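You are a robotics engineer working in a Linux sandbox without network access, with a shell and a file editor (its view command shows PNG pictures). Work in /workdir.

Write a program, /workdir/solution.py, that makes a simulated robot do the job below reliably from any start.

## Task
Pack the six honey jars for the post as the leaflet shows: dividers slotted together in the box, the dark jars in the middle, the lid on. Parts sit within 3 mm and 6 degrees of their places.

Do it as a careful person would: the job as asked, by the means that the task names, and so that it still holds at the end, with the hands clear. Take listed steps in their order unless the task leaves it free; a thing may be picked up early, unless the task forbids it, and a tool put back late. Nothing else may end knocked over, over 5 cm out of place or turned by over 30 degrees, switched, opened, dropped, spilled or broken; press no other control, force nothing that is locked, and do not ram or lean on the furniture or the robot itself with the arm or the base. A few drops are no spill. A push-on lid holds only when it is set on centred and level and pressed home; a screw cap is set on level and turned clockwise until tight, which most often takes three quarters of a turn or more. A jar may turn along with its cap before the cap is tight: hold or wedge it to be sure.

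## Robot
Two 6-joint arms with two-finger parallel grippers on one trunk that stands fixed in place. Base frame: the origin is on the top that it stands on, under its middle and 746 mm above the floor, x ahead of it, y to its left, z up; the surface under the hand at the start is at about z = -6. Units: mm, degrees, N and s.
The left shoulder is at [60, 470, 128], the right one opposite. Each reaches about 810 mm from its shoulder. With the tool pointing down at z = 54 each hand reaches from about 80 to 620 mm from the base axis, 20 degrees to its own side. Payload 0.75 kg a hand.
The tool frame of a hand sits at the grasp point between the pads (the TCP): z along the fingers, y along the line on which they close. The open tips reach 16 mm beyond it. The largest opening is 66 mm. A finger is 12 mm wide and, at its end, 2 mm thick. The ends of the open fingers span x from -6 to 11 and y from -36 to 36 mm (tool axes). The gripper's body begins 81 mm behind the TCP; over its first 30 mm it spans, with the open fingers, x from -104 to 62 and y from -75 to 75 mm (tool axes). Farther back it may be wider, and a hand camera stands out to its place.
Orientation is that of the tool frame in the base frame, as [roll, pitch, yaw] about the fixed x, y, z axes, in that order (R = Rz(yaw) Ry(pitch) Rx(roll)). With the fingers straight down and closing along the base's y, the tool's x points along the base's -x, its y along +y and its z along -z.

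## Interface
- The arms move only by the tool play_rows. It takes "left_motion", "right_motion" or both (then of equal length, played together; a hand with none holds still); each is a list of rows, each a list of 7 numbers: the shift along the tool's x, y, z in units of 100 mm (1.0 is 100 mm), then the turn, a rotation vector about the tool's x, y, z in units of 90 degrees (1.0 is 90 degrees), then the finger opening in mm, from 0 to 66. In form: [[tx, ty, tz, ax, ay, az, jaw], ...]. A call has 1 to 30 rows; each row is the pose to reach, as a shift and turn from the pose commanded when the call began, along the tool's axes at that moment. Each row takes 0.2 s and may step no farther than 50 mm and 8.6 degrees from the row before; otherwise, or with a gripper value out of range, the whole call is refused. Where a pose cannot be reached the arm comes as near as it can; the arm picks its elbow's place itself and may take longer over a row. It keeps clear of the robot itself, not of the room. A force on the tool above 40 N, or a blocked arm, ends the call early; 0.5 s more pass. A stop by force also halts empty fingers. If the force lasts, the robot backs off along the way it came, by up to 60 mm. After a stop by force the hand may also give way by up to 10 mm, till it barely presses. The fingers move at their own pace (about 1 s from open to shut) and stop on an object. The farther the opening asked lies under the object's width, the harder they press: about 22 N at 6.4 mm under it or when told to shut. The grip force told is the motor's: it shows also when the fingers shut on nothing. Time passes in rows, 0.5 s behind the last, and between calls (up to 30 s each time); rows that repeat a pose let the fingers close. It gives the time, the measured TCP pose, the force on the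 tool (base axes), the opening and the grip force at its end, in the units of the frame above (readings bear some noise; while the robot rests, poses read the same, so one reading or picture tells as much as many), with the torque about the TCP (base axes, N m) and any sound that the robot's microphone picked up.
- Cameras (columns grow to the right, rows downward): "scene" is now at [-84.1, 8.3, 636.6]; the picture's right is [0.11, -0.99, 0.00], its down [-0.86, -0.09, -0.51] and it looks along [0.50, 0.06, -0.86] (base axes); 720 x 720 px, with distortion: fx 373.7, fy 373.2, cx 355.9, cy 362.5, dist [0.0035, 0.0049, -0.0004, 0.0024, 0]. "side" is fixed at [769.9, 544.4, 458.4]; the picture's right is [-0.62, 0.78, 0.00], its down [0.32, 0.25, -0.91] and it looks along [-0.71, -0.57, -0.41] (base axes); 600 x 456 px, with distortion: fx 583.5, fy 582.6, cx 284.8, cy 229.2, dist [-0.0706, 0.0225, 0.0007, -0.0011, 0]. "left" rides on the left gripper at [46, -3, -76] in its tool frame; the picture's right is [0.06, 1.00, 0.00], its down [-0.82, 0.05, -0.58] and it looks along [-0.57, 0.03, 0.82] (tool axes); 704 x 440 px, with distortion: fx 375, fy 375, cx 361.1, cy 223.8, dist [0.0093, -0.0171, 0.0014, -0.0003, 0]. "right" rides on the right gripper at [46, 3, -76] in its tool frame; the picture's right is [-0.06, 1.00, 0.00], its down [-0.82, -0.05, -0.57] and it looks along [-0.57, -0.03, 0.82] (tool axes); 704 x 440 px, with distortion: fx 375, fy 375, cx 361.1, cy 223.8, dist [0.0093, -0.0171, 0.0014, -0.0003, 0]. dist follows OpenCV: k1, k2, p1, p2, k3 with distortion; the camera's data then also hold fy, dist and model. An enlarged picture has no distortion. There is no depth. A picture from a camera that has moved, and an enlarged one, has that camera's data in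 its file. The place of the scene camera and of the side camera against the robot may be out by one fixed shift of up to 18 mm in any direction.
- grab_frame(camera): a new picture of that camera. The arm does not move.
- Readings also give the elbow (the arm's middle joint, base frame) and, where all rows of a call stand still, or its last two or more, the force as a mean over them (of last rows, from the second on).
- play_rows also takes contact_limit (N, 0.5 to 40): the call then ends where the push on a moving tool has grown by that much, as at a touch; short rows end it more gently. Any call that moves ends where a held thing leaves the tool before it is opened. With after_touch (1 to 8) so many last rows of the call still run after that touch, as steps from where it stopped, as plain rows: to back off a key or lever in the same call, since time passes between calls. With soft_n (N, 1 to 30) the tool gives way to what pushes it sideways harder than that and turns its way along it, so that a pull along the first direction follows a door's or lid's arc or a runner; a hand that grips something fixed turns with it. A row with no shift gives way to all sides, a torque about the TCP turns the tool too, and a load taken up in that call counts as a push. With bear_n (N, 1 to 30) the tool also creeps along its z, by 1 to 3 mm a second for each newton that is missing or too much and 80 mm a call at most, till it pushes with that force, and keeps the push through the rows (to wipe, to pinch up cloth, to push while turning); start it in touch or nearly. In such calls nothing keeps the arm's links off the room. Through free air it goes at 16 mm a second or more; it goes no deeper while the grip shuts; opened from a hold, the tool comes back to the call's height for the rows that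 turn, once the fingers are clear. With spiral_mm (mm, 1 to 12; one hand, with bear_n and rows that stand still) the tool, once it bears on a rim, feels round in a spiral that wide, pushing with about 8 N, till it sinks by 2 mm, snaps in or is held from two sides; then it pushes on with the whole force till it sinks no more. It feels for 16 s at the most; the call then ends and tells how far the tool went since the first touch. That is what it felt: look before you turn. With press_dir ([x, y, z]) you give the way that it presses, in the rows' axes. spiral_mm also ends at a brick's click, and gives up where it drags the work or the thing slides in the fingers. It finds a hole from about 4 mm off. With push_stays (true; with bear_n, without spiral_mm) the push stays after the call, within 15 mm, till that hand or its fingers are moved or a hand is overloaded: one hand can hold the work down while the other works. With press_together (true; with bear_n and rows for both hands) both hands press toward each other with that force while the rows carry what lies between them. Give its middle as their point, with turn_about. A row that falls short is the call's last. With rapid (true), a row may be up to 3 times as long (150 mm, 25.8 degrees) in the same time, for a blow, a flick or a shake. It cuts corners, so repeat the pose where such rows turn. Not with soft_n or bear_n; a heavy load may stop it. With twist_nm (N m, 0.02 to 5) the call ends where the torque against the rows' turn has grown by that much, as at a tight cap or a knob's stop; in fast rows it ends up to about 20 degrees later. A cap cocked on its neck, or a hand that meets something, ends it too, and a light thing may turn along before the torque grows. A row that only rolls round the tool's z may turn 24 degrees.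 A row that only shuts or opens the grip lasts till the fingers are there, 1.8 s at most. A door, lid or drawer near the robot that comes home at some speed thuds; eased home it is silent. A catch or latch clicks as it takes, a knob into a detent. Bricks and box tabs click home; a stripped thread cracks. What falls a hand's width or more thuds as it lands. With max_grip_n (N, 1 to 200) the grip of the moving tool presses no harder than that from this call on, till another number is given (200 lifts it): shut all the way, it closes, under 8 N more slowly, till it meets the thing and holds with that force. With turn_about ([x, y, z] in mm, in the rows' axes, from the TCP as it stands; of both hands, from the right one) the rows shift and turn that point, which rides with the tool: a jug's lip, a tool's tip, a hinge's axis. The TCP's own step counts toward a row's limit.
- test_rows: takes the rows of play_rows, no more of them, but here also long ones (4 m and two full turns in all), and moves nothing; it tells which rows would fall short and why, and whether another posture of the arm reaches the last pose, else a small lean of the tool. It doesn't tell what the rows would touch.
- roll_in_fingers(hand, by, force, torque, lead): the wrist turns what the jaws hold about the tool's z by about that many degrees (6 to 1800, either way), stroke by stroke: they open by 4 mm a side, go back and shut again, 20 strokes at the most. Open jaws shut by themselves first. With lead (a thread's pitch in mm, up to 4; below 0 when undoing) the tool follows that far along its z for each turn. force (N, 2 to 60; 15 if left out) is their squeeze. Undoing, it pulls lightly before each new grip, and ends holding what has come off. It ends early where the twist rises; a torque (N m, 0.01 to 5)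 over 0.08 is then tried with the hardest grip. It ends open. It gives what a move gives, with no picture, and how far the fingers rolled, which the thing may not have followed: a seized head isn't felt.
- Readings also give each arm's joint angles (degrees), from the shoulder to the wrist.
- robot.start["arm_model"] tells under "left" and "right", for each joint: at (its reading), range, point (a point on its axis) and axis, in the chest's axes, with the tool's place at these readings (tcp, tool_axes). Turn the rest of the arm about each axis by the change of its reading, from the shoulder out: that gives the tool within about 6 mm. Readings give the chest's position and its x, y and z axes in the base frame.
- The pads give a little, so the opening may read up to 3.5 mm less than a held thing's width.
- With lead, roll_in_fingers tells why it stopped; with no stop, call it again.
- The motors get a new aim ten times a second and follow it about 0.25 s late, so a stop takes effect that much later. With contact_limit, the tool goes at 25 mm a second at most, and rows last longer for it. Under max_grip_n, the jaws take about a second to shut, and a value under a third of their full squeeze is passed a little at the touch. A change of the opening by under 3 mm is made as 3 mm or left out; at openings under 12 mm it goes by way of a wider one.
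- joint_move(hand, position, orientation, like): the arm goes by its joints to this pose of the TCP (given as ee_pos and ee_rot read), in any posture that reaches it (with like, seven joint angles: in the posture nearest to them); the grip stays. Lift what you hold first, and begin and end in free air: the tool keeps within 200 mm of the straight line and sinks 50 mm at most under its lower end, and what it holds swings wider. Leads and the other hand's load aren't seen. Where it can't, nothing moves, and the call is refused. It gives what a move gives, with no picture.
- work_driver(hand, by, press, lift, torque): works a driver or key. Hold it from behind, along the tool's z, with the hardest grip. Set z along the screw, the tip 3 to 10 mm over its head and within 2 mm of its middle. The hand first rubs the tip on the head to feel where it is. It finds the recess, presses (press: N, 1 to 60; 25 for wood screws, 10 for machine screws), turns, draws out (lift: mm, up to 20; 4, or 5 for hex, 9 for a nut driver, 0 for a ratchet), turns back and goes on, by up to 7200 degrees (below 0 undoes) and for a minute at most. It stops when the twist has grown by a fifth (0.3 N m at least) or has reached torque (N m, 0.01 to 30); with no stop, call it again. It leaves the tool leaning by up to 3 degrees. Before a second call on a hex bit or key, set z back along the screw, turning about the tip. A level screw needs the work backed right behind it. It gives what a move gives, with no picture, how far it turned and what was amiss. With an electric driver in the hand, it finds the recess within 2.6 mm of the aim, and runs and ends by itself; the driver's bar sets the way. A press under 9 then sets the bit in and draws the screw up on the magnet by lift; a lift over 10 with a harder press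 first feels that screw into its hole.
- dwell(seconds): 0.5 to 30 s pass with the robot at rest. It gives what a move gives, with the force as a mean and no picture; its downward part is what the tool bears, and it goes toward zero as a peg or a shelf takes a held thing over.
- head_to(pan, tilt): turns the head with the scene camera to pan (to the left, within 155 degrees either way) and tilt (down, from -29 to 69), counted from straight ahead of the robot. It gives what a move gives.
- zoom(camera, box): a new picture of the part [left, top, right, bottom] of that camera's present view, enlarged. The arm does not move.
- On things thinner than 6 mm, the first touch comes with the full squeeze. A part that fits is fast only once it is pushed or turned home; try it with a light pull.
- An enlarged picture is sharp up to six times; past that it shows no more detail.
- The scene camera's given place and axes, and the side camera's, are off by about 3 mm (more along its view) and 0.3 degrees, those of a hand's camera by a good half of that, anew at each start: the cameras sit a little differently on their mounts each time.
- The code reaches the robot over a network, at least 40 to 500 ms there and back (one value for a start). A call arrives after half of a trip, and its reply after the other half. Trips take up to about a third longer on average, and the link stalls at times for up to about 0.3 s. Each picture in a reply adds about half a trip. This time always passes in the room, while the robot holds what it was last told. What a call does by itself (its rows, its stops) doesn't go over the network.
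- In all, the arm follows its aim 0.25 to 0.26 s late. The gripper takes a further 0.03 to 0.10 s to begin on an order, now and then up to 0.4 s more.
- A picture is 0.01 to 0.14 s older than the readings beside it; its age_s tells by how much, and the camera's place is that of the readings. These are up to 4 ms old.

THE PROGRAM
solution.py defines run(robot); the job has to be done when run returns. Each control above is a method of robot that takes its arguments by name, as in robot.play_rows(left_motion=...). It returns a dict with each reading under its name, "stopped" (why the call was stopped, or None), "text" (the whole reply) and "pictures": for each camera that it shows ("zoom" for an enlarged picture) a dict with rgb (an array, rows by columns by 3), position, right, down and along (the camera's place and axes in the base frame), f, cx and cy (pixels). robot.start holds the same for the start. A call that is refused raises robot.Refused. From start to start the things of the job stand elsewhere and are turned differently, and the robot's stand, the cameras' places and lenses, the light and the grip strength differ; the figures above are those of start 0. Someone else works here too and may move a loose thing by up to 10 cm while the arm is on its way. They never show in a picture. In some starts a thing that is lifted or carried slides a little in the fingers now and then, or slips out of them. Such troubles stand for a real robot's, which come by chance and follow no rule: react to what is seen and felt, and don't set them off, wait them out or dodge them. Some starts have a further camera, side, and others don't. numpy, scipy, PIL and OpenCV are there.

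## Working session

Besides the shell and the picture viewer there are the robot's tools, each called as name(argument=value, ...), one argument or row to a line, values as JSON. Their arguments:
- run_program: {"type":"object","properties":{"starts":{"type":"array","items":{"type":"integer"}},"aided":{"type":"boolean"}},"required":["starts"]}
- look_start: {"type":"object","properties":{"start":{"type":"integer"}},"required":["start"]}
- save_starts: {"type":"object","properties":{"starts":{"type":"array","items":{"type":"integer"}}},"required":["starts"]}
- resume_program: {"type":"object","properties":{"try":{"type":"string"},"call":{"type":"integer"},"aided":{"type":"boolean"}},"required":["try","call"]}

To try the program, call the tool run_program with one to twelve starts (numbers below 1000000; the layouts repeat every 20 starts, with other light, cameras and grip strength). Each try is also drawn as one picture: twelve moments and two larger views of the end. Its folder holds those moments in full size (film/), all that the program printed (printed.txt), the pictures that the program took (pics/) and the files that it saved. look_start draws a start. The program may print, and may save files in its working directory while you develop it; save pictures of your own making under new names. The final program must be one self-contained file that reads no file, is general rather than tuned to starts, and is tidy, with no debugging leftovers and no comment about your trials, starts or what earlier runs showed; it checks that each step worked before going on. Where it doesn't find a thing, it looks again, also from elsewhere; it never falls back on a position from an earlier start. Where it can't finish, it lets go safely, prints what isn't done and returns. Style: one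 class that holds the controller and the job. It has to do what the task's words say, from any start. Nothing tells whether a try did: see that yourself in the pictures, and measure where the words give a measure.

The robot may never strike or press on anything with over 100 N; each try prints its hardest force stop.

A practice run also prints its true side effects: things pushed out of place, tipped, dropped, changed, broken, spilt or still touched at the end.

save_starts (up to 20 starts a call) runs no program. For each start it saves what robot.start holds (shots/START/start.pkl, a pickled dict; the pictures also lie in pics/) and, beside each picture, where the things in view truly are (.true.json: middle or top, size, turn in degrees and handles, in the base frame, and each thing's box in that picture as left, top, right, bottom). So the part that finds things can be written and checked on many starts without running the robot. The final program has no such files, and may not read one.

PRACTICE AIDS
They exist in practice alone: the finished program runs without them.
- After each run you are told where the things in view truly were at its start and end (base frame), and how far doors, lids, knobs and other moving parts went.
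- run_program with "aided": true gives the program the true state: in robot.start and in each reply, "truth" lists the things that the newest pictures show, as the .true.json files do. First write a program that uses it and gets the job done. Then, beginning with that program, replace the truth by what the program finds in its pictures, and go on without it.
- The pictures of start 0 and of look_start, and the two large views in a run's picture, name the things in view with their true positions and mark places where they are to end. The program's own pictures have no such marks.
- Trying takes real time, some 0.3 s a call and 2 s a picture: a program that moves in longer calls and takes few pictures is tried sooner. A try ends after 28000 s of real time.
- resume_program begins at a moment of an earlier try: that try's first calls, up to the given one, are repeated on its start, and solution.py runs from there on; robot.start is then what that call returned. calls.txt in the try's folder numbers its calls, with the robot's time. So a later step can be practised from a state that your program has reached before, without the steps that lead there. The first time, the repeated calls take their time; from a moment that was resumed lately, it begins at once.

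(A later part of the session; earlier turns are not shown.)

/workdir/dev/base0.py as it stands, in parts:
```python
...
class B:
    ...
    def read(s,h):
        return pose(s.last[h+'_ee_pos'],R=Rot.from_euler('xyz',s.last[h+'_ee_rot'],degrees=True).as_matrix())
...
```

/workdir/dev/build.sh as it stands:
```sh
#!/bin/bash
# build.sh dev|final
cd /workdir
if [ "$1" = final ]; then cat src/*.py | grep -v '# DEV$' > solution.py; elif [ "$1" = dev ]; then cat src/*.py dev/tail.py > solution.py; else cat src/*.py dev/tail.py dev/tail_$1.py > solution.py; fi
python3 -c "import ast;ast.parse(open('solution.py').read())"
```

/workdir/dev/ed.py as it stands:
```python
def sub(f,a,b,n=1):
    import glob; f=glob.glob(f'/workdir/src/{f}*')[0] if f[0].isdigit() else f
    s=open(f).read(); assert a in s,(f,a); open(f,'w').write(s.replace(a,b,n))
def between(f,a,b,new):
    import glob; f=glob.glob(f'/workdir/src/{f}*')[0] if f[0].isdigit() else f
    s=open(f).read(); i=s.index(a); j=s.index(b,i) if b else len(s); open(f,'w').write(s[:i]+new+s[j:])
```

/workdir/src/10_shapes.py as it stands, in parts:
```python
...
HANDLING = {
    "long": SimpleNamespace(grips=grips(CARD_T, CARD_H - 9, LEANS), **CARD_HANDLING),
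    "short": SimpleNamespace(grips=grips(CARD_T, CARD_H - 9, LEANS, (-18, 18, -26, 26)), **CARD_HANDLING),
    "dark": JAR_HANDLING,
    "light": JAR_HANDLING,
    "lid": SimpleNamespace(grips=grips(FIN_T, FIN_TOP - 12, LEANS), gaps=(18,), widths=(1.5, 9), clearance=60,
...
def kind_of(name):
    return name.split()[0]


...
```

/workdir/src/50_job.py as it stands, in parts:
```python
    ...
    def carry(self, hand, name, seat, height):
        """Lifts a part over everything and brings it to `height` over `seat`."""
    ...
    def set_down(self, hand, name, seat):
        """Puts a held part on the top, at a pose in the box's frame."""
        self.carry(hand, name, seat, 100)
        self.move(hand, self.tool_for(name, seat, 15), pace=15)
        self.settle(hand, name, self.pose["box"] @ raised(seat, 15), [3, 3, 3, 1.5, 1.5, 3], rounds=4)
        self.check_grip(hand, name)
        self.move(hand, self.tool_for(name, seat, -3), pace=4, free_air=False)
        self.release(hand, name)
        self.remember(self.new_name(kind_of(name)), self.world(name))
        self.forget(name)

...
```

run_program(
  starts=[107,109,111,112,113,114,115,116,117,118,119,203],
)

```text
start 107: the program ran to its end; ended at 465 s after 400 calls; force stops 0; side effects: none; picture: runs/023_start107/film.png
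truly, at the start (base frame, mm): honey gift box middle [298.0, -58.0, 17.0], turned 88.0 degrees; long card divider middle [297.0, 207.0, 23.0], turned -83.0 degrees; short card divider middle [197.0, 195.0, 23.0], turned -83.0 degrees; short card divider middle [247.0, 201.0, 23.0], turned -83.0 degrees; green box lid middle [384.0, 218.0, 44.0], turned -83.0 degrees; light honey jar middle [319.0, -218.0, 38.0], turned 92.0 degrees; light honey jar middle [239.0, -303.0, 38.0], turned 92.0 degrees; light honey jar middle [401.0, -215.0, 38.0], turned 92.0 degrees; light honey jar middle [321.0, -300.0, 38.0], turned 92.0 degrees; dark honey jar middle [237.0, -221.0, 38.0], turned 92.0 degrees; dark honey jar middle [413.0, -324.0, 38.0], turned -19.0 degrees; jar board middle [320.0, -259.0, 1.0], turned -88.0 degrees; divider board middle [302.0, 208.0, 7.0], turned -83.0 degrees; honey pack leaflet middle [571.0, -29.0, 130.0], turned -90.0 degrees; small orange t-shirt middle [538.0, -449.0, 29.0], its own corners (two of the hem, then the upper outer ends) [[617.0, -446.0, -1.0], [545.0, -453.0, -1.0], [490.0, -351.0, -2.0], [592.0, -527.0, -2.0]], the middle of its top edge [454.0, -426.0, 2.0], 20% lying open
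truly, at the end (base frame, mm): honey gift box middle [298.0, -57.0, 17.0], turned 88.0 degrees; long card divider middle [298.0, -57.0, 19.0], turned 88.0 degrees; short card divider middle [298.0, -31.0, 19.0], turned -1.0 degrees; short card divider middle [297.0, -83.0, 19.0], turned 178.0 degrees; green box lid middle [298.0, -58.0, 60.0], turned -92.0 degrees; light honey jar middle [271.0, -108.0, 34.0], turned 106.0 degrees; light honey jar middle [323.0, -110.0, 34.0], turned 91.0 degrees; light honey jar middle [275.0, -6.0, 34.0], turned 122.0 degrees; light honey jar middle [325.0, -6.0, 34.0], turned 107.0 degrees; dark honey jar middle [272.0, -57.0, 34.0], turned 91.0 degrees; dark honey jar middle [324.0, -58.0, 34.0], turned -8.0 degrees; jar board middle [320.0, -259.0, 1.0], turned -88.0 degrees; divider board middle [301.0, 208.0, 7.0], turned -83.0 degrees; small orange t-shirt middle [538.0, -449.0, 29.0], its own corners (two of the hem, then the upper outer ends) [[617.0, -446.0, -1.0], [545.0, -453.0, -1.0], [490.0, -351.0, -2.0], [592.0, -527.0, -2.0]], the middle of its top edge [454.0, -426.0, 2.0], 20% lying open
The jars are packed and the lid is on.
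real 644 cpu 63

start 109: the program ran to its end; ended at 586 s after 390 calls; force stops 0; side effects: none; picture: runs/023_start109/film.png
truly, at the start (base frame, mm): honey gift box middle [132.0, 12.0, 20.0], turned 95.0 degrees; long card divider middle [202.0, 234.0, 26.0], turned -93.0 degrees; short card divider middle [103.0, 239.0, 26.0], turned -93.0 degrees; short card divider middle [152.0, 236.0, 26.0], turned -93.0 degrees; green box lid middle [290.0, 230.0, 46.0], turned -93.0 degrees; light honey jar middle [216.0, -193.0, 41.0], turned 90.0 degrees; light honey jar middle [144.0, -285.0, 41.0], turned -91.0 degrees; light honey jar middle [298.0, -193.0, 41.0], turned 90.0 degrees; light honey jar middle [216.0, -275.0, 41.0], turned 90.0 degrees; dark honey jar middle [132.0, -170.0, 41.0], turned 153.0 degrees; dark honey jar middle [278.0, -293.0, 41.0], turned 179.0 degrees; honey pack leaflet middle [478.0, -12.0, 132.0], turned -93.0 degrees; jar board middle [216.0, -234.0, 4.0], turned -90.0 degrees; divider board middle [207.0, 234.0, 10.0], turned -93.0 degrees; small orange t-shirt middle [428.0, -417.0, 34.0], its own corners (two of the hem, then the upper outer ends) [[438.0, -374.0, 1.0], [455.0, -425.0, 1.0], [432.0, -533.0, 1.0], [373.0, -375.0, 1.0]], the middle of its top edge [427.0, -447.0, 56.0], 18% lying open
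truly, at the end (base frame, mm): honey gift box middle [132.0, 13.0, 20.0], turned 96.0 degrees; long card divider middle [132.0, 13.0, 22.0], turned -84.0 degrees; short card divider middle [129.0, 38.0, 22.0], turned 6.0 degrees; short card divider middle [134.0, -13.0, 22.0], turned 6.0 degrees; green box lid middle [131.0, 13.0, 62.0], turned -84.0 degrees; light honey jar middle [162.0, -36.0, 37.0], turned 81.0 degrees; light honey jar middle [111.0, -41.0, 37.0], turned -40.0 degrees; light honey jar middle [152.0, 67.0, 37.0], turned 95.0 degrees; light honey jar middle [101.0, 62.0, 37.0], turned 111.0 degrees; dark honey jar middle [156.0, 16.0, 37.0], turned 128.0 degrees; dark honey jar middle [106.0, 10.0, 37.0], turned -177.0 degrees; small orange t-shirt middle [428.0, -417.0, 34.0], its own corners (two of the hem, then the upper outer ends) [[438.0, -374.0, 1.0], [455.0, -425.0, 1.0], [432.0, -533.0, 1.0], [373.0, -375.0, 1.0]], the middle of its top edge [427.0, -447.0, 56.0], 18% lying open; jar board middle [216.0, -234.0, 4.0], turned -90.0 degrees; divider board middle [207.0, 234.0, 10.0], turned -93.0 degrees
The jars are packed and the lid is on.
real 731 cpu 69

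start 111: the program ran to its end; ended at 570 s after 432 calls; force stops 0; side effects: none; picture: runs/023_start111/film.png
truly, at the start (base frame, mm): honey gift box middle [254.0, 59.0, 14.0], turned -88.0 degrees; long card divider middle [251.0, 287.0, 20.0], turned -77.0 degrees; short card divider middle [154.0, 265.0, 20.0], turned -77.0 degrees; short card divider middle [203.0, 276.0, 20.0], turned -77.0 degrees; green box lid middle [335.0, 322.0, 40.0], turned -81.0 degrees; light honey jar middle [293.0, -121.0, 35.0], turned 107.0 degrees; light honey jar middle [238.0, -223.0, 35.0], turned 107.0 degrees; light honey jar middle [371.0, -97.0, 35.0], turned 107.0 degrees; light honey jar middle [317.0, -199.0, 35.0], turned 107.0 degrees; dark honey jar middle [214.0, -145.0, 35.0], turned 107.0 degrees; dark honey jar middle [398.0, -195.0, 35.0], turned -50.0 degrees; jar board middle [305.0, -160.0, -2.0], turned -73.0 degrees; divider board middle [256.0, 289.0, 4.0], turned -77.0 degrees; honey pack leaflet middle [550.0, 71.0, 126.0], turned -87.0 degrees; small orange t-shirt middle [543.0, -337.0, 28.0], its own corners (two of the hem, then the upper outer ends) [[548.0, -293.0, -5.0], [570.0, -342.0, -5.0], [559.0, -452.0, -5.0], [483.0, -301.0, -6.0]], the middle of its top edge [544.0, -367.0, 50.0], 18% lying open
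truly, at the end (base frame, mm): honey gift box middle [255.0, 60.0, 13.0], turned -88.0 degrees; long card divider middle [254.0, 60.0, 15.0], turned -88.0 degrees; short card divider middle [254.0, 86.0, 15.0], turned 2.0 degrees; short card divider middle [255.0, 35.0, 15.0], turned 2.0 degrees; green box lid middle [255.0, 60.0, 56.0], turned -88.0 degrees; light honey jar middle [278.0, 112.0, 30.0], turned 171.0 degrees; light honey jar middle [230.0, 8.0, 30.0], turned 110.0 degrees; light honey jar middle [283.0, 10.0, 30.0], turned 112.0 degrees; light honey jar middle [228.0, 111.0, 30.0], turned -178.0 degrees; dark honey jar middle [280.0, 61.0, 30.0], turned 93.0 degrees; dark honey jar middle [230.0, 61.0, 30.0], turned -2.0 degrees; divider board middle [256.0, 289.0, 4.0], turned -77.0 degrees; jar board middle [305.0, -160.0, -2.0], turned -73.0 degrees; small orange t-shirt middle [543.0, -337.0, 28.0], its own corners (two of the hem, then the upper outer ends) [[548.0, -293.0, -5.0], [570.0, -342.0, -5.0], [559.0, -452.0, -5.0], [483.0, -301.0, -6.0]], the middle of its top edge [544.0, -367.0, 50.0], 18% lying open
Setback: stopped in row 6 (left hand): the held thing left the tool; the commanded pose is now the measured one
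The jars are packed and the lid is on.
real 726 cpu 63

start 112: the program ran to its end; ended at 572 s after 404 calls; force stops 0; side effects: none; picture: runs/023_start112/film.png
truly, at the start (base frame, mm): honey gift box middle [221.0, 30.0, 15.0], turned 21.0 degrees; long card divider middle [268.0, 260.0, 21.0], turned -89.0 degrees; short card divider middle [168.0, 258.0, 21.0], turned -89.0 degrees; short card divider middle [218.0, 259.0, 21.0], turned -89.0 degrees; green box lid middle [356.0, 261.0, 42.0], turned -89.0 degrees; light honey jar middle [269.0, -167.0, 36.0], turned 88.0 degrees; light honey jar middle [184.0, -247.0, 36.0], turned 88.0 degrees; light honey jar middle [351.0, -170.0, 36.0], turned 88.0 degrees; light honey jar middle [266.0, -249.0, 36.0], turned 88.0 degrees; dark honey jar middle [187.0, -151.0, 36.0], turned -31.0 degrees; dark honey jar middle [365.0, -273.0, 36.0], turned 101.0 degrees; jar board middle [268.0, -208.0, -1.0], turned -92.0 degrees; honey pack leaflet middle [534.0, 26.0, 128.0], turned -91.0 degrees; divider board middle [273.0, 260.0, 5.0], turned -89.0 degrees; small orange t-shirt middle [498.0, -401.0, 30.0], its own corners (two of the hem, then the upper outer ends) [[506.0, -357.0, -4.0], [525.0, -408.0, -3.0], [506.0, -517.0, -4.0], [441.0, -360.0, -4.0]], the middle of its top edge [497.0, -431.0, 51.0], 18% lying open
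truly, at the end (base frame, mm): honey gift box middle [220.0, 33.0, 15.0], turned 21.0 degrees; long card divider middle [220.0, 33.0, 17.0], turned 21.0 degrees; short card divider middle [244.0, 43.0, 17.0], turned -69.0 degrees; short card divider middle [196.0, 24.0, 17.0], turned -69.0 degrees; green box lid middle [221.0, 33.0, 57.0], turned 21.0 degrees; light honey jar middle [162.0, 39.0, 32.0], turned 114.0 degrees; light honey jar middle [181.0, -9.0, 32.0], turned 109.0 degrees; light honey jar middle [259.0, 74.0, 32.0], turned 122.0 degrees; light honey jar middle [278.0, 27.0, 32.0], turned 110.0 degrees; dark honey jar middle [228.0, 9.0, 32.0], turned -25.0 degrees; dark honey jar middle [211.0, 56.0, 32.0], turned 141.0 degrees; divider board middle [273.0, 260.0, 5.0], turned -89.0 degrees; jar board middle [268.0, -208.0, -1.0], turned -92.0 degrees; small orange t-shirt middle [498.0, -401.0, 30.0], its own corners (two of the hem, then the upper outer ends) [[506.0, -357.0, -4.0], [525.0, -408.0, -3.0], [506.0, -517.0, -4.0], [441.0, -360.0, -4.0]], the middle of its top edge [497.0, -431.0, 51.0], 18% lying open
The jars are packed and the lid is on.
real 714 cpu 61

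start 113: the program ran to its end; ended at 515 s after 378 calls; force stops 0; side effects: none; picture: runs/023_start113/film.png
truly, at the start (base frame, mm): honey gift box middle [216.0, -11.0, 18.0], turned -128.0 degrees; long card divider middle [252.0, 281.0, 24.0], turned -82.0 degrees; short card divider middle [153.0, 267.0, 24.0], turned -82.0 degrees; short card divider middle [202.0, 274.0, 24.0], turned -82.0 degrees; green box lid middle [339.0, 293.0, 45.0], turned -82.0 degrees; light honey jar middle [262.0, -184.0, 39.0], turned 84.0 degrees; light honey jar middle [172.0, -258.0, 39.0], turned 84.0 degrees; light honey jar middle [343.0, -193.0, 39.0], turned 84.0 degrees; light honey jar middle [254.0, -266.0, 39.0], turned 84.0 degrees; dark honey jar middle [180.0, -176.0, 39.0], turned 84.0 degrees; dark honey jar middle [335.0, -274.0, 39.0], turned 84.0 degrees; jar board middle [258.0, -225.0, 2.0], turned -96.0 degrees; honey pack leaflet middle [525.0, 19.0, 131.0], turned -94.0 degrees; divider board middle [257.0, 282.0, 8.0], turned -82.0 degrees; small orange t-shirt middle [468.0, -411.0, 33.0], its own corners (two of the hem, then the upper outer ends) [[458.0, -454.0, -1.0], [442.0, -403.0, 0.0], [466.0, -295.0, -1.0], [523.0, -454.0, -1.0]], the middle of its top edge [470.0, -381.0, 54.0], 18% lying open
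truly, at the end (base frame, mm): honey gift box middle [216.0, -7.0, 18.0], turned -127.0 degrees; long card divider middle [216.0, -8.0, 20.0], turned -127.0 degrees; short card divider middle [232.0, 13.0, 20.0], turned -37.0 degrees; short card divider middle [200.0, -28.0, 20.0], turned -38.0 degrees; green box lid middle [216.0, -9.0, 61.0], turned -127.0 degrees; light honey jar middle [206.0, -64.0, 35.0], turned 107.0 degrees; light honey jar middle [226.0, 49.0, 35.0], turned 92.0 degrees; light honey jar middle [165.0, -33.0, 35.0], turned 122.0 degrees; light honey jar middle [268.0, 18.0, 35.0], turned 122.0 degrees; dark honey jar middle [196.0, 7.0, 35.0], turned 93.0 degrees; dark honey jar middle [237.0, -25.0, 35.0], turned 139.0 degrees; divider board middle [255.0, 282.0, 8.0], turned -82.0 degrees; jar board middle [258.0, -225.0, 2.0], turned -96.0 degrees; small orange t-shirt middle [468.0, -411.0, 33.0], its own corners (two of the hem, then the upper outer ends) [[458.0, -454.0, -1.0], [442.0, -403.0, 0.0], [466.0, -295.0, -1.0], [523.0, -454.0, -1.0]], the middle of its top edge [470.0, -381.0, 54.0], 18% lying open
truly, parts that move: new brown carton left bottom flap turns from 90 (shut) to 0 (open) degrees: 0 at the start, 0 to 0 on the way, 0 at the end; new brown carton back bottom flap turns from 90 (shut) to 0 (open) degrees: 0 at the start, 0 to 0 on the way, 0 at the end; new brown carton right bottom flap turns from 90 (shut) to 0 (open) degrees: -0 at the start, -0 to -0 on the way, -0 at the end
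The jars are packed and the lid is on.
real 661 cpu 61

start 114: the program ran to its end; ended at 467 s after 417 calls; force stops 0; side effects: none; picture: runs/023_start114/film.png
truly, at the start (base frame, mm): honey gift box middle [232.0, 0.0, 15.0], turned 157.0 degrees; long card divider middle [266.0, 235.0, 21.0], turned -89.0 degrees; short card divider middle [166.0, 233.0, 21.0], turned -89.0 degrees; short card divider middle [216.0, 234.0, 21.0], turned -89.0 degrees; green box lid middle [354.0, 236.0, 41.0], turned -89.0 degrees; light honey jar middle [294.0, -203.0, 36.0], turned 87.0 degrees; light honey jar middle [208.0, -280.0, 36.0], turned 87.0 degrees; light honey jar middle [376.0, -207.0, 36.0], turned 87.0 degrees; light honey jar middle [290.0, -284.0, 36.0], turned 87.0 degrees; dark honey jar middle [212.0, -165.0, 36.0], turned 144.0 degrees; dark honey jar middle [404.0, -305.0, 36.0], turned -42.0 degrees; jar board middle [292.0, -243.0, -1.0], turned -93.0 degrees; honey pack leaflet middle [554.0, 125.0, 127.0], turned -89.0 degrees; divider board middle [271.0, 235.0, 5.0], turned -89.0 degrees; small orange t-shirt middle [545.0, -429.0, 29.0], its own corners (two of the hem, then the upper outer ends) [[539.0, -473.0, -4.0], [517.0, -424.0, -4.0], [531.0, -314.0, -4.0], [603.0, -467.0, -5.0]], the middle of its top edge [544.0, -399.0, 51.0], 18% lying open
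truly, at the end (base frame, mm): honey gift box middle [230.0, 3.0, 14.0], turned 157.0 degrees; long card divider middle [230.0, 3.0, 16.0], turned -23.0 degrees; short card divider middle [206.0, 14.0, 16.0], turned -113.0 degrees; short card divider middle [253.0, -7.0, 16.0], turned -113.0 degrees; green box lid middle [229.0, 3.0, 57.0], turned -23.0 degrees; light honey jar middle [191.0, 48.0, 31.0], turned 153.0 degrees; light honey jar middle [288.0, 6.0, 31.0], turned 124.0 degrees; light honey jar middle [171.0, 0.0, 31.0], turned 153.0 degrees; light honey jar middle [267.0, -41.0, 31.0], turned 139.0 degrees; dark honey jar middle [240.0, 26.0, 31.0], turned 150.0 degrees; dark honey jar middle [220.0, -22.0, 31.0], turned -6.0 degrees; jar board middle [292.0, -244.0, -1.0], turned -93.0 degrees; divider board middle [270.0, 235.0, 5.0], turned -89.0 degrees; small orange t-shirt middle [545.0, -429.0, 29.0], its own corners (two of the hem, then the upper outer ends) [[539.0, -473.0, -4.0], [517.0, -424.0, -4.0], [531.0, -314.0, -4.0], [603.0, -467.0, -5.0]], the middle of its top edge [544.0, -399.0, 51.0], 18% lying open; honey pack leaflet middle [554.0, 125.0, 127.0], turned -89.0 degrees; right window handle middle [112.0, 679.0, 531.0], turned to 0.0 degrees (shut 0.0, open 90.0)
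truly, parts that move: right window handle turns from 0 (shut) to 90 (open) degrees: 0 at the start, 0 to 0 on the way, 0 at the end
The jars are packed and the lid is on.
real 657 cpu 60

start 115: the program ran to its end; ended at 494 s after 426 calls; force stops 0; side effects: none; picture: runs/023_start115/film.png
truly, at the start (base frame, mm): honey gift box middle [133.0, -39.0, 20.0], turned 85.0 degrees; long card divider middle [147.0, 184.0, 26.0], turned -84.0 degrees; short card divider middle [47.0, 174.0, 26.0], turned -84.0 degrees; short card divider middle [97.0, 179.0, 26.0], turned -84.0 degrees; green box lid middle [234.0, 192.0, 46.0], turned -84.0 degrees; light honey jar middle [179.0, -190.0, 41.0], turned 93.0 degrees; light honey jar middle [100.0, -276.0, 41.0], turned 93.0 degrees; light honey jar middle [260.0, -187.0, 41.0], turned 93.0 degrees; light honey jar middle [182.0, -272.0, 41.0], turned 93.0 degrees; dark honey jar middle [97.0, -194.0, 41.0], turned 93.0 degrees; dark honey jar middle [271.0, -308.0, 41.0], turned 34.0 degrees; honey pack leaflet middle [441.0, -28.0, 132.0], turned -86.0 degrees; small orange t-shirt middle [432.0, -435.0, 31.0], its own corners (two of the hem, then the upper outer ends) [[510.0, -427.0, 1.0], [439.0, -438.0, 1.0], [378.0, -339.0, 1.0], [490.0, -509.0, 1.0]], the middle of its top edge [347.0, -416.0, 5.0], 20% lying open; divider board middle [152.0, 184.0, 10.0], turned -84.0 degrees; jar board middle [180.0, -231.0, 4.0], turned -87.0 degrees
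truly, at the end (base frame, mm): honey gift box middle [133.0, -38.0, 20.0], turned 85.0 degrees; long card divider middle [133.0, -38.0, 22.0], turned -95.0 degrees; short card divider middle [136.0, -11.0, 22.0], turned -5.0 degrees; short card divider middle [131.0, -63.0, 22.0], turned -5.0 degrees; green box lid middle [133.0, -38.0, 62.0], turned -95.0 degrees; light honey jar middle [103.0, -87.0, 37.0], turned 133.0 degrees; light honey jar middle [154.0, -92.0, 37.0], turned 57.0 degrees; light honey jar middle [164.0, 12.0, 37.0], turned 73.0 degrees; light honey jar middle [112.0, 16.0, 37.0], turned 73.0 degrees; dark honey jar middle [158.0, -38.0, 37.0], turned 56.0 degrees; dark honey jar middle [108.0, -36.0, 37.0], turned 166.0 degrees; small orange t-shirt middle [432.0, -435.0, 31.0], its own corners (two of the hem, then the upper outer ends) [[510.0, -427.0, 1.0], [439.0, -438.0, 1.0], [378.0, -339.0, 1.0], [490.0, -509.0, 1.0]], the middle of its top edge [347.0, -416.0, 5.0], 20% lying open; jar board middle [180.0, -231.0, 4.0], turned -87.0 degrees; divider board middle [151.0, 184.0, 10.0], turned -84.0 degrees; honey pack leaflet middle [441.0, -28.0, 132.0], turned -86.0 degrees
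The jars are packed and the lid is on.
real 691 cpu 64

start 116: the program ran to its end; ended at 516 s after 419 calls; force stops 0; side effects: none; picture: runs/023_start116/film.png
truly, at the start (base frame, mm): honey gift box middle [147.0, -28.0, 11.0], turned -104.0 degrees; long card divider middle [193.0, 234.0, 17.0], turned -89.0 degrees; short card divider middle [93.0, 231.0, 17.0], turned -89.0 degrees; short card divider middle [143.0, 232.0, 17.0], turned -89.0 degrees; green box lid middle [281.0, 236.0, 37.0], turned -89.0 degrees; light honey jar middle [215.0, -199.0, 32.0], turned 89.0 degrees; light honey jar middle [132.0, -280.0, 32.0], turned 89.0 degrees; light honey jar middle [297.0, -200.0, 32.0], turned 89.0 degrees; light honey jar middle [214.0, -281.0, 32.0], turned 89.0 degrees; dark honey jar middle [133.0, -198.0, 32.0], turned 89.0 degrees; dark honey jar middle [304.0, -313.0, 32.0], turned -7.0 degrees; honey pack leaflet middle [473.0, -22.0, 124.0], turned -93.0 degrees; small orange t-shirt middle [435.0, -446.0, 25.0], its own corners (two of the hem, then the upper outer ends) [[427.0, -489.0, -8.0], [408.0, -439.0, -7.0], [428.0, -330.0, -8.0], [492.0, -487.0, -8.0]], the middle of its top edge [436.0, -416.0, 47.0], 18% lying open; jar board middle [215.0, -240.0, -5.0], turned -91.0 degrees; divider board middle [198.0, 234.0, 1.0], turned -89.0 degrees
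truly, at the end (base frame, mm): honey gift box middle [147.0, -26.0, 11.0], turned -104.0 degrees; long card divider middle [147.0, -26.0, 13.0], turned -104.0 degrees; short card divider middle [152.0, -1.0, 13.0], turned -13.0 degrees; short card divider middle [140.0, -51.0, 13.0], turned -14.0 degrees; green box lid middle [147.0, -27.0, 53.0], turned -104.0 degrees; light honey jar middle [135.0, 28.0, 28.0], turned 106.0 degrees; light honey jar middle [160.0, -83.0, 28.0], turned 120.0 degrees; light honey jar middle [185.0, 18.0, 28.0], turned 150.0 degrees; light honey jar middle [109.0, -70.0, 28.0], turned 151.0 degrees; dark honey jar middle [173.0, -32.0, 28.0], turned 121.0 degrees; dark honey jar middle [122.0, -21.0, 28.0], turned 10.0 degrees; small orange t-shirt middle [435.0, -446.0, 25.0], its own corners (two of the hem, then the upper outer ends) [[427.0, -489.0, -8.0], [408.0, -439.0, -7.0], [428.0, -330.0, -8.0], [492.0, -487.0, -8.0]], the middle of its top edge [436.0, -416.0, 47.0], 18% lying open; divider board middle [197.0, 234.0, 1.0], turned -89.0 degrees; jar board middle [215.0, -240.0, -5.0], turned -91.0 degrees
The jars are packed and the lid is on.
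real 715 cpu 65

start 117: the program ran to its end; ended at 660 s after 396 calls; force stops 0; side effects: none; picture: runs/023_start117/film.png
truly, at the start (base frame, mm): honey gift box middle [217.0, 14.0, 10.0], turned -89.0 degrees; long card divider middle [269.0, 255.0, 16.0], turned -103.0 degrees; short card divider middle [172.0, 278.0, 16.0], turned -103.0 degrees; short card divider middle [220.0, 266.0, 16.0], turned -103.0 degrees; green box lid middle [355.0, 235.0, 37.0], turned -103.0 degrees; light honey jar middle [271.0, -161.0, 31.0], turned 82.0 degrees; light honey jar middle [178.0, -230.0, 31.0], turned 82.0 degrees; light honey jar middle [353.0, -172.0, 31.0], turned 82.0 degrees; light honey jar middle [260.0, -242.0, 31.0], turned 82.0 degrees; dark honey jar middle [200.0, -128.0, 31.0], turned -61.0 degrees; dark honey jar middle [341.0, -254.0, 31.0], turned 82.0 degrees; jar board middle [266.0, -201.0, -6.0], turned -98.0 degrees; divider board middle [274.0, 254.0, 0.0], turned -103.0 degrees; honey pack leaflet middle [542.0, -14.0, 123.0], turned -94.0 degrees; small orange t-shirt middle [485.0, -413.0, 22.0], its own corners (two of the hem, then the upper outer ends) [[564.0, -413.0, -8.0], [492.0, -417.0, -8.0], [442.0, -312.0, -9.0], [535.0, -493.0, -9.0]], the middle of its top edge [403.0, -385.0, -5.0], 20% lying open
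truly, at the end (base frame, mm): honey gift box middle [217.0, 17.0, 10.0], turned -89.0 degrees; long card divider middle [217.0, 17.0, 12.0], turned -89.0 degrees; short card divider middle [216.0, 43.0, 12.0], turned 1.0 degrees; short card divider middle [217.0, -9.0, 12.0], turned 1.0 degrees; green box lid middle [216.0, 16.0, 53.0], turned -89.0 degrees; light honey jar middle [245.0, -35.0, 27.0], turned -16.0 degrees; light honey jar middle [192.0, -35.0, 27.0], turned 98.0 degrees; light honey jar middle [243.0, 69.0, 27.0], turned 82.0 degrees; light honey jar middle [191.0, 67.0, 27.0], turned 113.0 degrees; dark honey jar middle [242.0, 18.0, 27.0], turned -91.0 degrees; dark honey jar middle [192.0, 15.0, 27.0], turned 131.0 degrees; divider board middle [274.0, 254.0, 0.0], turned -103.0 degrees; jar board middle [264.0, -200.0, -6.0], turned -98.0 degrees; small orange t-shirt middle [485.0, -413.0, 22.0], its own corners (two of the hem, then the upper outer ends) [[564.0, -413.0, -8.0], [492.0, -417.0, -8.0], [442.0, -312.0, -9.0], [535.0, -493.0, -9.0]], the middle of its top edge [403.0, -385.0, -5.0], 20% lying open
Setback: stopped in row 6 (right hand): the held thing left the tool; the commanded pose is now the measured one
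Setback: the right hand cannot reach [  60. -191.  161.]
The jars are packed and the lid is on.
real 803 cpu 68

start 118: the program ran to its end; ended at 441 s after 396 calls; force stops 0; side effects: none; picture: runs/023_start118/film.png
truly, at the start (base frame, mm): honey gift box middle [197.0, 27.0, 19.0], turned 77.0 degrees; long card divider middle [239.0, 254.0, 25.0], turned -91.0 degrees; short card divider middle [139.0, 257.0, 25.0], turned -91.0 degrees; short card divider middle [189.0, 256.0, 25.0], turned -91.0 degrees; green box lid middle [327.0, 252.0, 46.0], turned -91.0 degrees; light honey jar middle [240.0, -145.0, 40.0], turned 81.0 degrees; light honey jar middle [146.0, -213.0, 40.0], turned 81.0 degrees; light honey jar middle [321.0, -158.0, 40.0], turned 81.0 degrees; light honey jar middle [227.0, -226.0, 40.0], turned 81.0 degrees; dark honey jar middle [173.0, -117.0, 40.0], turned -145.0 degrees; dark honey jar middle [300.0, -268.0, 40.0], turned 68.0 degrees; jar board middle [234.0, -186.0, 3.0], turned -99.0 degrees; small orange t-shirt middle [464.0, -393.0, 34.0], its own corners (two of the hem, then the upper outer ends) [[472.0, -350.0, 0.0], [490.0, -400.0, 1.0], [471.0, -509.0, 0.0], [407.0, -352.0, 0.0]], the middle of its top edge [463.0, -423.0, 55.0], 18% lying open; honey pack leaflet middle [503.0, 13.0, 132.0], turned -91.0 degrees; divider board middle [244.0, 254.0, 9.0], turned -91.0 degrees
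truly, at the end (base frame, mm): honey gift box middle [197.0, 25.0, 19.0], turned 77.0 degrees; long card divider middle [196.0, 25.0, 21.0], turned -103.0 degrees; short card divider middle [202.0, 51.0, 21.0], turned -12.0 degrees; short card divider middle [191.0, -1.0, 21.0], turned -13.0 degrees; green box lid middle [196.0, 25.0, 61.0], turned -103.0 degrees; light honey jar middle [210.0, -32.0, 36.0], turned 127.0 degrees; light honey jar middle [160.0, -19.0, 36.0], turned 83.0 degrees; light honey jar middle [182.0, 80.0, 36.0], turned 112.0 degrees; light honey jar middle [233.0, 69.0, 36.0], turned 131.0 degrees; dark honey jar middle [172.0, 29.0, 36.0], turned -142.0 degrees; dark honey jar middle [221.0, 21.0, 36.0], turned 54.0 degrees; divider board middle [244.0, 254.0, 9.0], turned -91.0 degrees; small orange t-shirt middle [464.0, -393.0, 34.0], its own corners (two of the hem, then the upper outer ends) [[472.0, -350.0, 0.0], [490.0, -400.0, 1.0], [471.0, -509.0, 0.0], [407.0, -352.0, 0.0]], the middle of its top edge [463.0, -423.0, 55.0], 18% lying open; jar board middle [234.0, -186.0, 3.0], turned -99.0 degrees
The jars are packed and the lid is on.
real 643 cpu 63

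start 119: the program ran to its end; ended at 507 s after 413 calls; force stops 0; side effects: none; picture: runs/023_start119/film.png
truly, at the start (base frame, mm): honey gift box middle [268.0, -16.0, 12.0], turned -91.0 degrees; long card divider middle [296.0, 245.0, 18.0], turned -98.0 degrees; short card divider middle [197.0, 259.0, 18.0], turned -98.0 degrees; short card divider middle [246.0, 252.0, 18.0], turned -98.0 degrees; green box lid middle [383.0, 233.0, 39.0], turned -98.0 degrees; light honey jar middle [316.0, -183.0, 33.0], turned 81.0 degrees; light honey jar middle [223.0, -252.0, 33.0], turned 81.0 degrees; light honey jar middle [397.0, -195.0, 33.0], turned 81.0 degrees; light honey jar middle [304.0, -264.0, 33.0], turned 81.0 degrees; dark honey jar middle [235.0, -171.0, 33.0], turned 81.0 degrees; dark honey jar middle [385.0, -277.0, 33.0], turned 81.0 degrees; jar board middle [310.0, -224.0, -4.0], turned -99.0 degrees; honey pack leaflet middle [571.0, 25.0, 125.0], turned -91.0 degrees; divider board middle [301.0, 245.0, 2.0], turned -98.0 degrees; small orange t-shirt middle [540.0, -396.0, 27.0], its own corners (two of the hem, then the upper outer ends) [[548.0, -353.0, -7.0], [567.0, -403.0, -6.0], [548.0, -512.0, -7.0], [483.0, -356.0, -7.0]], the middle of its top edge [540.0, -426.0, 48.0], 18% lying open
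truly, at the end (base frame, mm): honey gift box middle [269.0, -17.0, 12.0], turned -91.0 degrees; long card divider middle [269.0, -17.0, 14.0], turned -91.0 degrees; short card divider middle [269.0, 9.0, 14.0], turned -1.0 degrees; short card divider middle [269.0, -42.0, 14.0], turned -1.0 degrees; green box lid middle [270.0, -17.0, 55.0], turned -91.0 degrees; light honey jar middle [293.0, 33.0, 29.0], turned 79.0 degrees; light honey jar middle [243.0, -70.0, 29.0], turned 81.0 degrees; light honey jar middle [295.0, -69.0, 29.0], turned 81.0 degrees; light honey jar middle [243.0, 35.0, 29.0], turned 111.0 degrees; dark honey jar middle [295.0, -17.0, 29.0], turned 66.0 degrees; dark honey jar middle [244.0, -16.0, 29.0], turned 126.0 degrees; divider board middle [299.0, 245.0, 2.0], turned -98.0 degrees; jar board middle [310.0, -224.0, -4.0], turned -99.0 degrees; small orange t-shirt middle [540.0, -396.0, 27.0], its own corners (two of the hem, then the upper outer ends) [[548.0, -353.0, -7.0], [567.0, -403.0, -6.0], [548.0, -512.0, -7.0], [483.0, -356.0, -7.0]], the middle of its top edge [540.0, -426.0, 48.0], 18% lying open
truly, parts that move: right window handle turns from 0 (shut) to 90 (open) degrees: 0 at the start, 0 to 0 on the way, 0 at the end
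The jars are packed and the lid is on.
real 668 cpu 63

start 203: the program ran to its end; ended at 592 s after 404 calls; force stops 0; side effects: none; picture: runs/023_start203/film.png
truly, at the start (base frame, mm): honey gift box middle [168.0, -39.0, 13.0], turned -72.0 degrees; long card divider middle [169.0, 200.0, 19.0], turned -94.0 degrees; short card divider middle [69.0, 207.0, 19.0], turned -94.0 degrees; short card divider middle [119.0, 203.0, 19.0], turned -94.0 degrees; green box lid middle [257.0, 193.0, 40.0], turned -94.0 degrees; light honey jar middle [184.0, -194.0, 34.0], turned 91.0 degrees; light honey jar middle [103.0, -277.0, 34.0], turned 91.0 degrees; light honey jar middle [266.0, -193.0, 34.0], turned 91.0 degrees; light honey jar middle [185.0, -276.0, 34.0], turned 91.0 degrees; dark honey jar middle [102.0, -195.0, 34.0], turned 91.0 degrees; dark honey jar middle [257.0, -282.0, 34.0], turned -16.0 degrees; honey pack leaflet middle [452.0, -18.0, 126.0], turned -89.0 degrees; small orange t-shirt middle [435.0, -427.0, 25.0], its own corners (two of the hem, then the upper outer ends) [[357.0, -433.0, -6.0], [429.0, -423.0, -6.0], [486.0, -525.0, -6.0], [380.0, -351.0, -6.0]], the middle of its top edge [520.0, -449.0, -2.0], 21% lying open; divider board middle [174.0, 199.0, 3.0], turned -94.0 degrees; jar board middle [185.0, -235.0, -3.0], turned -89.0 degrees
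truly, at the end (base frame, mm): honey gift box middle [166.0, -34.0, 13.0], turned -71.0 degrees; long card divider middle [166.0, -34.0, 15.0], turned -71.0 degrees; short card divider middle [158.0, -9.0, 15.0], turned 19.0 degrees; green box lid middle [166.0, -34.0, 55.0], turned -71.0 degrees; light honey jar middle [208.0, -75.0, 30.0], turned 95.0 degrees; light honey jar middle [159.0, -92.0, 30.0], turned 94.0 degrees; light honey jar middle [125.0, 8.0, 30.0], turned 140.0 degrees; light honey jar middle [174.0, 24.0, 30.0], turned 95.0 degrees; dark honey jar middle [190.0, -26.0, 30.0], turned 78.0 degrees; dark honey jar middle [142.0, -44.0, 30.0], turned 21.0 degrees; small orange t-shirt middle [435.0, -427.0, 25.0], its own corners (two of the hem, then the upper outer ends) [[357.0, -433.0, -6.0], [429.0, -423.0, -6.0], [486.0, -525.0, -6.0], [380.0, -351.0, -6.0]], the middle of its top edge [520.0, -449.0, -2.0], 21% lying open; jar board middle [185.0, -235.0, -3.0], turned -89.0 degrees; divider board middle [174.0, 199.0, 3.0], turned -94.0 degrees
The jars are packed and the lid is on.
real 731 cpu 67
```

```bash
cd /workdir && dev/build.sh final && cp solution.py dev/old/v15.py && dev/build.sh dev; grep -B1 -A3 "Setback" <(grep "=====\|Setback\|plan" runs/023_start111/log.txt) | cut -c1-190; echo; grep -B1 -A4 "Setback" <(grep "=====\|Setback\|plan" runs/023_start117/log.txt) | cut -c1-190; grep -B8 "cannot reach" runs/023_start117/log.txt | cut -c1-150
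```

```text
[255 335] plan light jar 2 16.99 7.69 9.30 left True 58.40 30.00 [-2.7 0. 67.68] [61.55 44.69 56.76 -1.97 49.56 2.23] [ 70.54 10.43 115.42 -38.96 44.45 83.76]
PRINT Setback: stopped in row 6 (left hand): the held thing left the tool; the commanded pose is now the measured one
[272 362] ===== light jar 2
[272 362] plan light jar 2 14.83 5.50 9.33 left True 58.40 30.00 [-2.7 0. 67.68] [67.37 42.1 61.55 4.18 47.7 -9.96] [ 70.54 10.37 115.46 -38.88 44.37 83.76]
[317 419] ===== light jar 3

[299 489] plan light jar 4 0.42 0.12 0.30 right True 58.40 0.00 [ 1.5 0. 68. ] [ 53.32 11.32 107.55 2.58 63.5 -4.44] [65.09 28.08 81.34 2.36 73.05 21.56]
PRINT Setback: stopped in row 6 (right hand): the held thing left the tool; the commanded pose is now the measured one
[316 520] ===== light jar 4
[316 520] plan light jar 4 71.86 12.29 9.57 right False 58.40 55.00 [ 7.41 0. 63.36] [ 19.67 10.15 133.7 59.51 61.18 -90.07] [ 83.56 31.94 94.91 10.79 110.15 9.09]
PRINT Setback: the right hand cannot reach [  60. -191.  161.]
[336 559] ===== light jar 4
[364 606] ===== lid on top
[364 606] plan lid on top 1.31 1.06 0.26 left True 24.00 0.00 [ 1.5 0. 73. ] [ 40.76 9.91 108.82 -2.39 58.98 -62.97] [ 72.95 28.07 77.68 -2.57 72.07 -16.74]
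[324 542] settle [ 1.35 1.39 2.21 -0.37 0.21 0.05]
[325 543] joints [ 1. 1. 0. -1. 0. 1.] [ 0.41 0.23 0. -0.27 0. 0.31] [ 0.35 0.2 0.1 -0.15 -0.01 0.19] 133.07
[325 543] settle [ 1.35 1.39 2.21 -0.37 0.21 0.05]
[326 545] joints [ 1. 1. 0. -1. 0. 1.] [ 0.39 0.24 0.01 -0.26 -0.02 0.36] [ 0.44 0.24 0.09 -0.21 -0.01 0.26] 133.06
[326 545] settle [ 1.44 1.24 2.19 -0.35 0.2 0.13]
[327 546] joints [ 1. 1. 0. -1. 0. 1.] [ 0.34 0.25 -0.01 -0.27 0.02 0.35] [ 0.5 0.29 0.09 -0.27 -0.01 0.34] 133.08
[327 546] settle [ 1.38 1.1 1.99 -0.34 0.17 0.14]
[329 551] joints [-1. -1. -1. -1. 1. 1.] [-0.2 -0.73 -0.39 0.41 0.48 -0.08] [ 0.5 0.34 0.08 -0.32 -0.01 0.41] 132.68
PRINT Setback: the right hand cannot reach [  60. -191.  161.]
```

```bash
cd /workdir && cat > /tmp/e5.py <<'EOF'
exec(open('/workdir/dev/ed.py').read())
sub('50','''        self.carry(hand, name, seat, 100)
''','''        self.carry(hand, name, seat, HANDLING[kind_of(name)].clearance)
''')
EOF
python3 /tmp/e5.py; dev/build.sh dev
```

```text
(no output)
```

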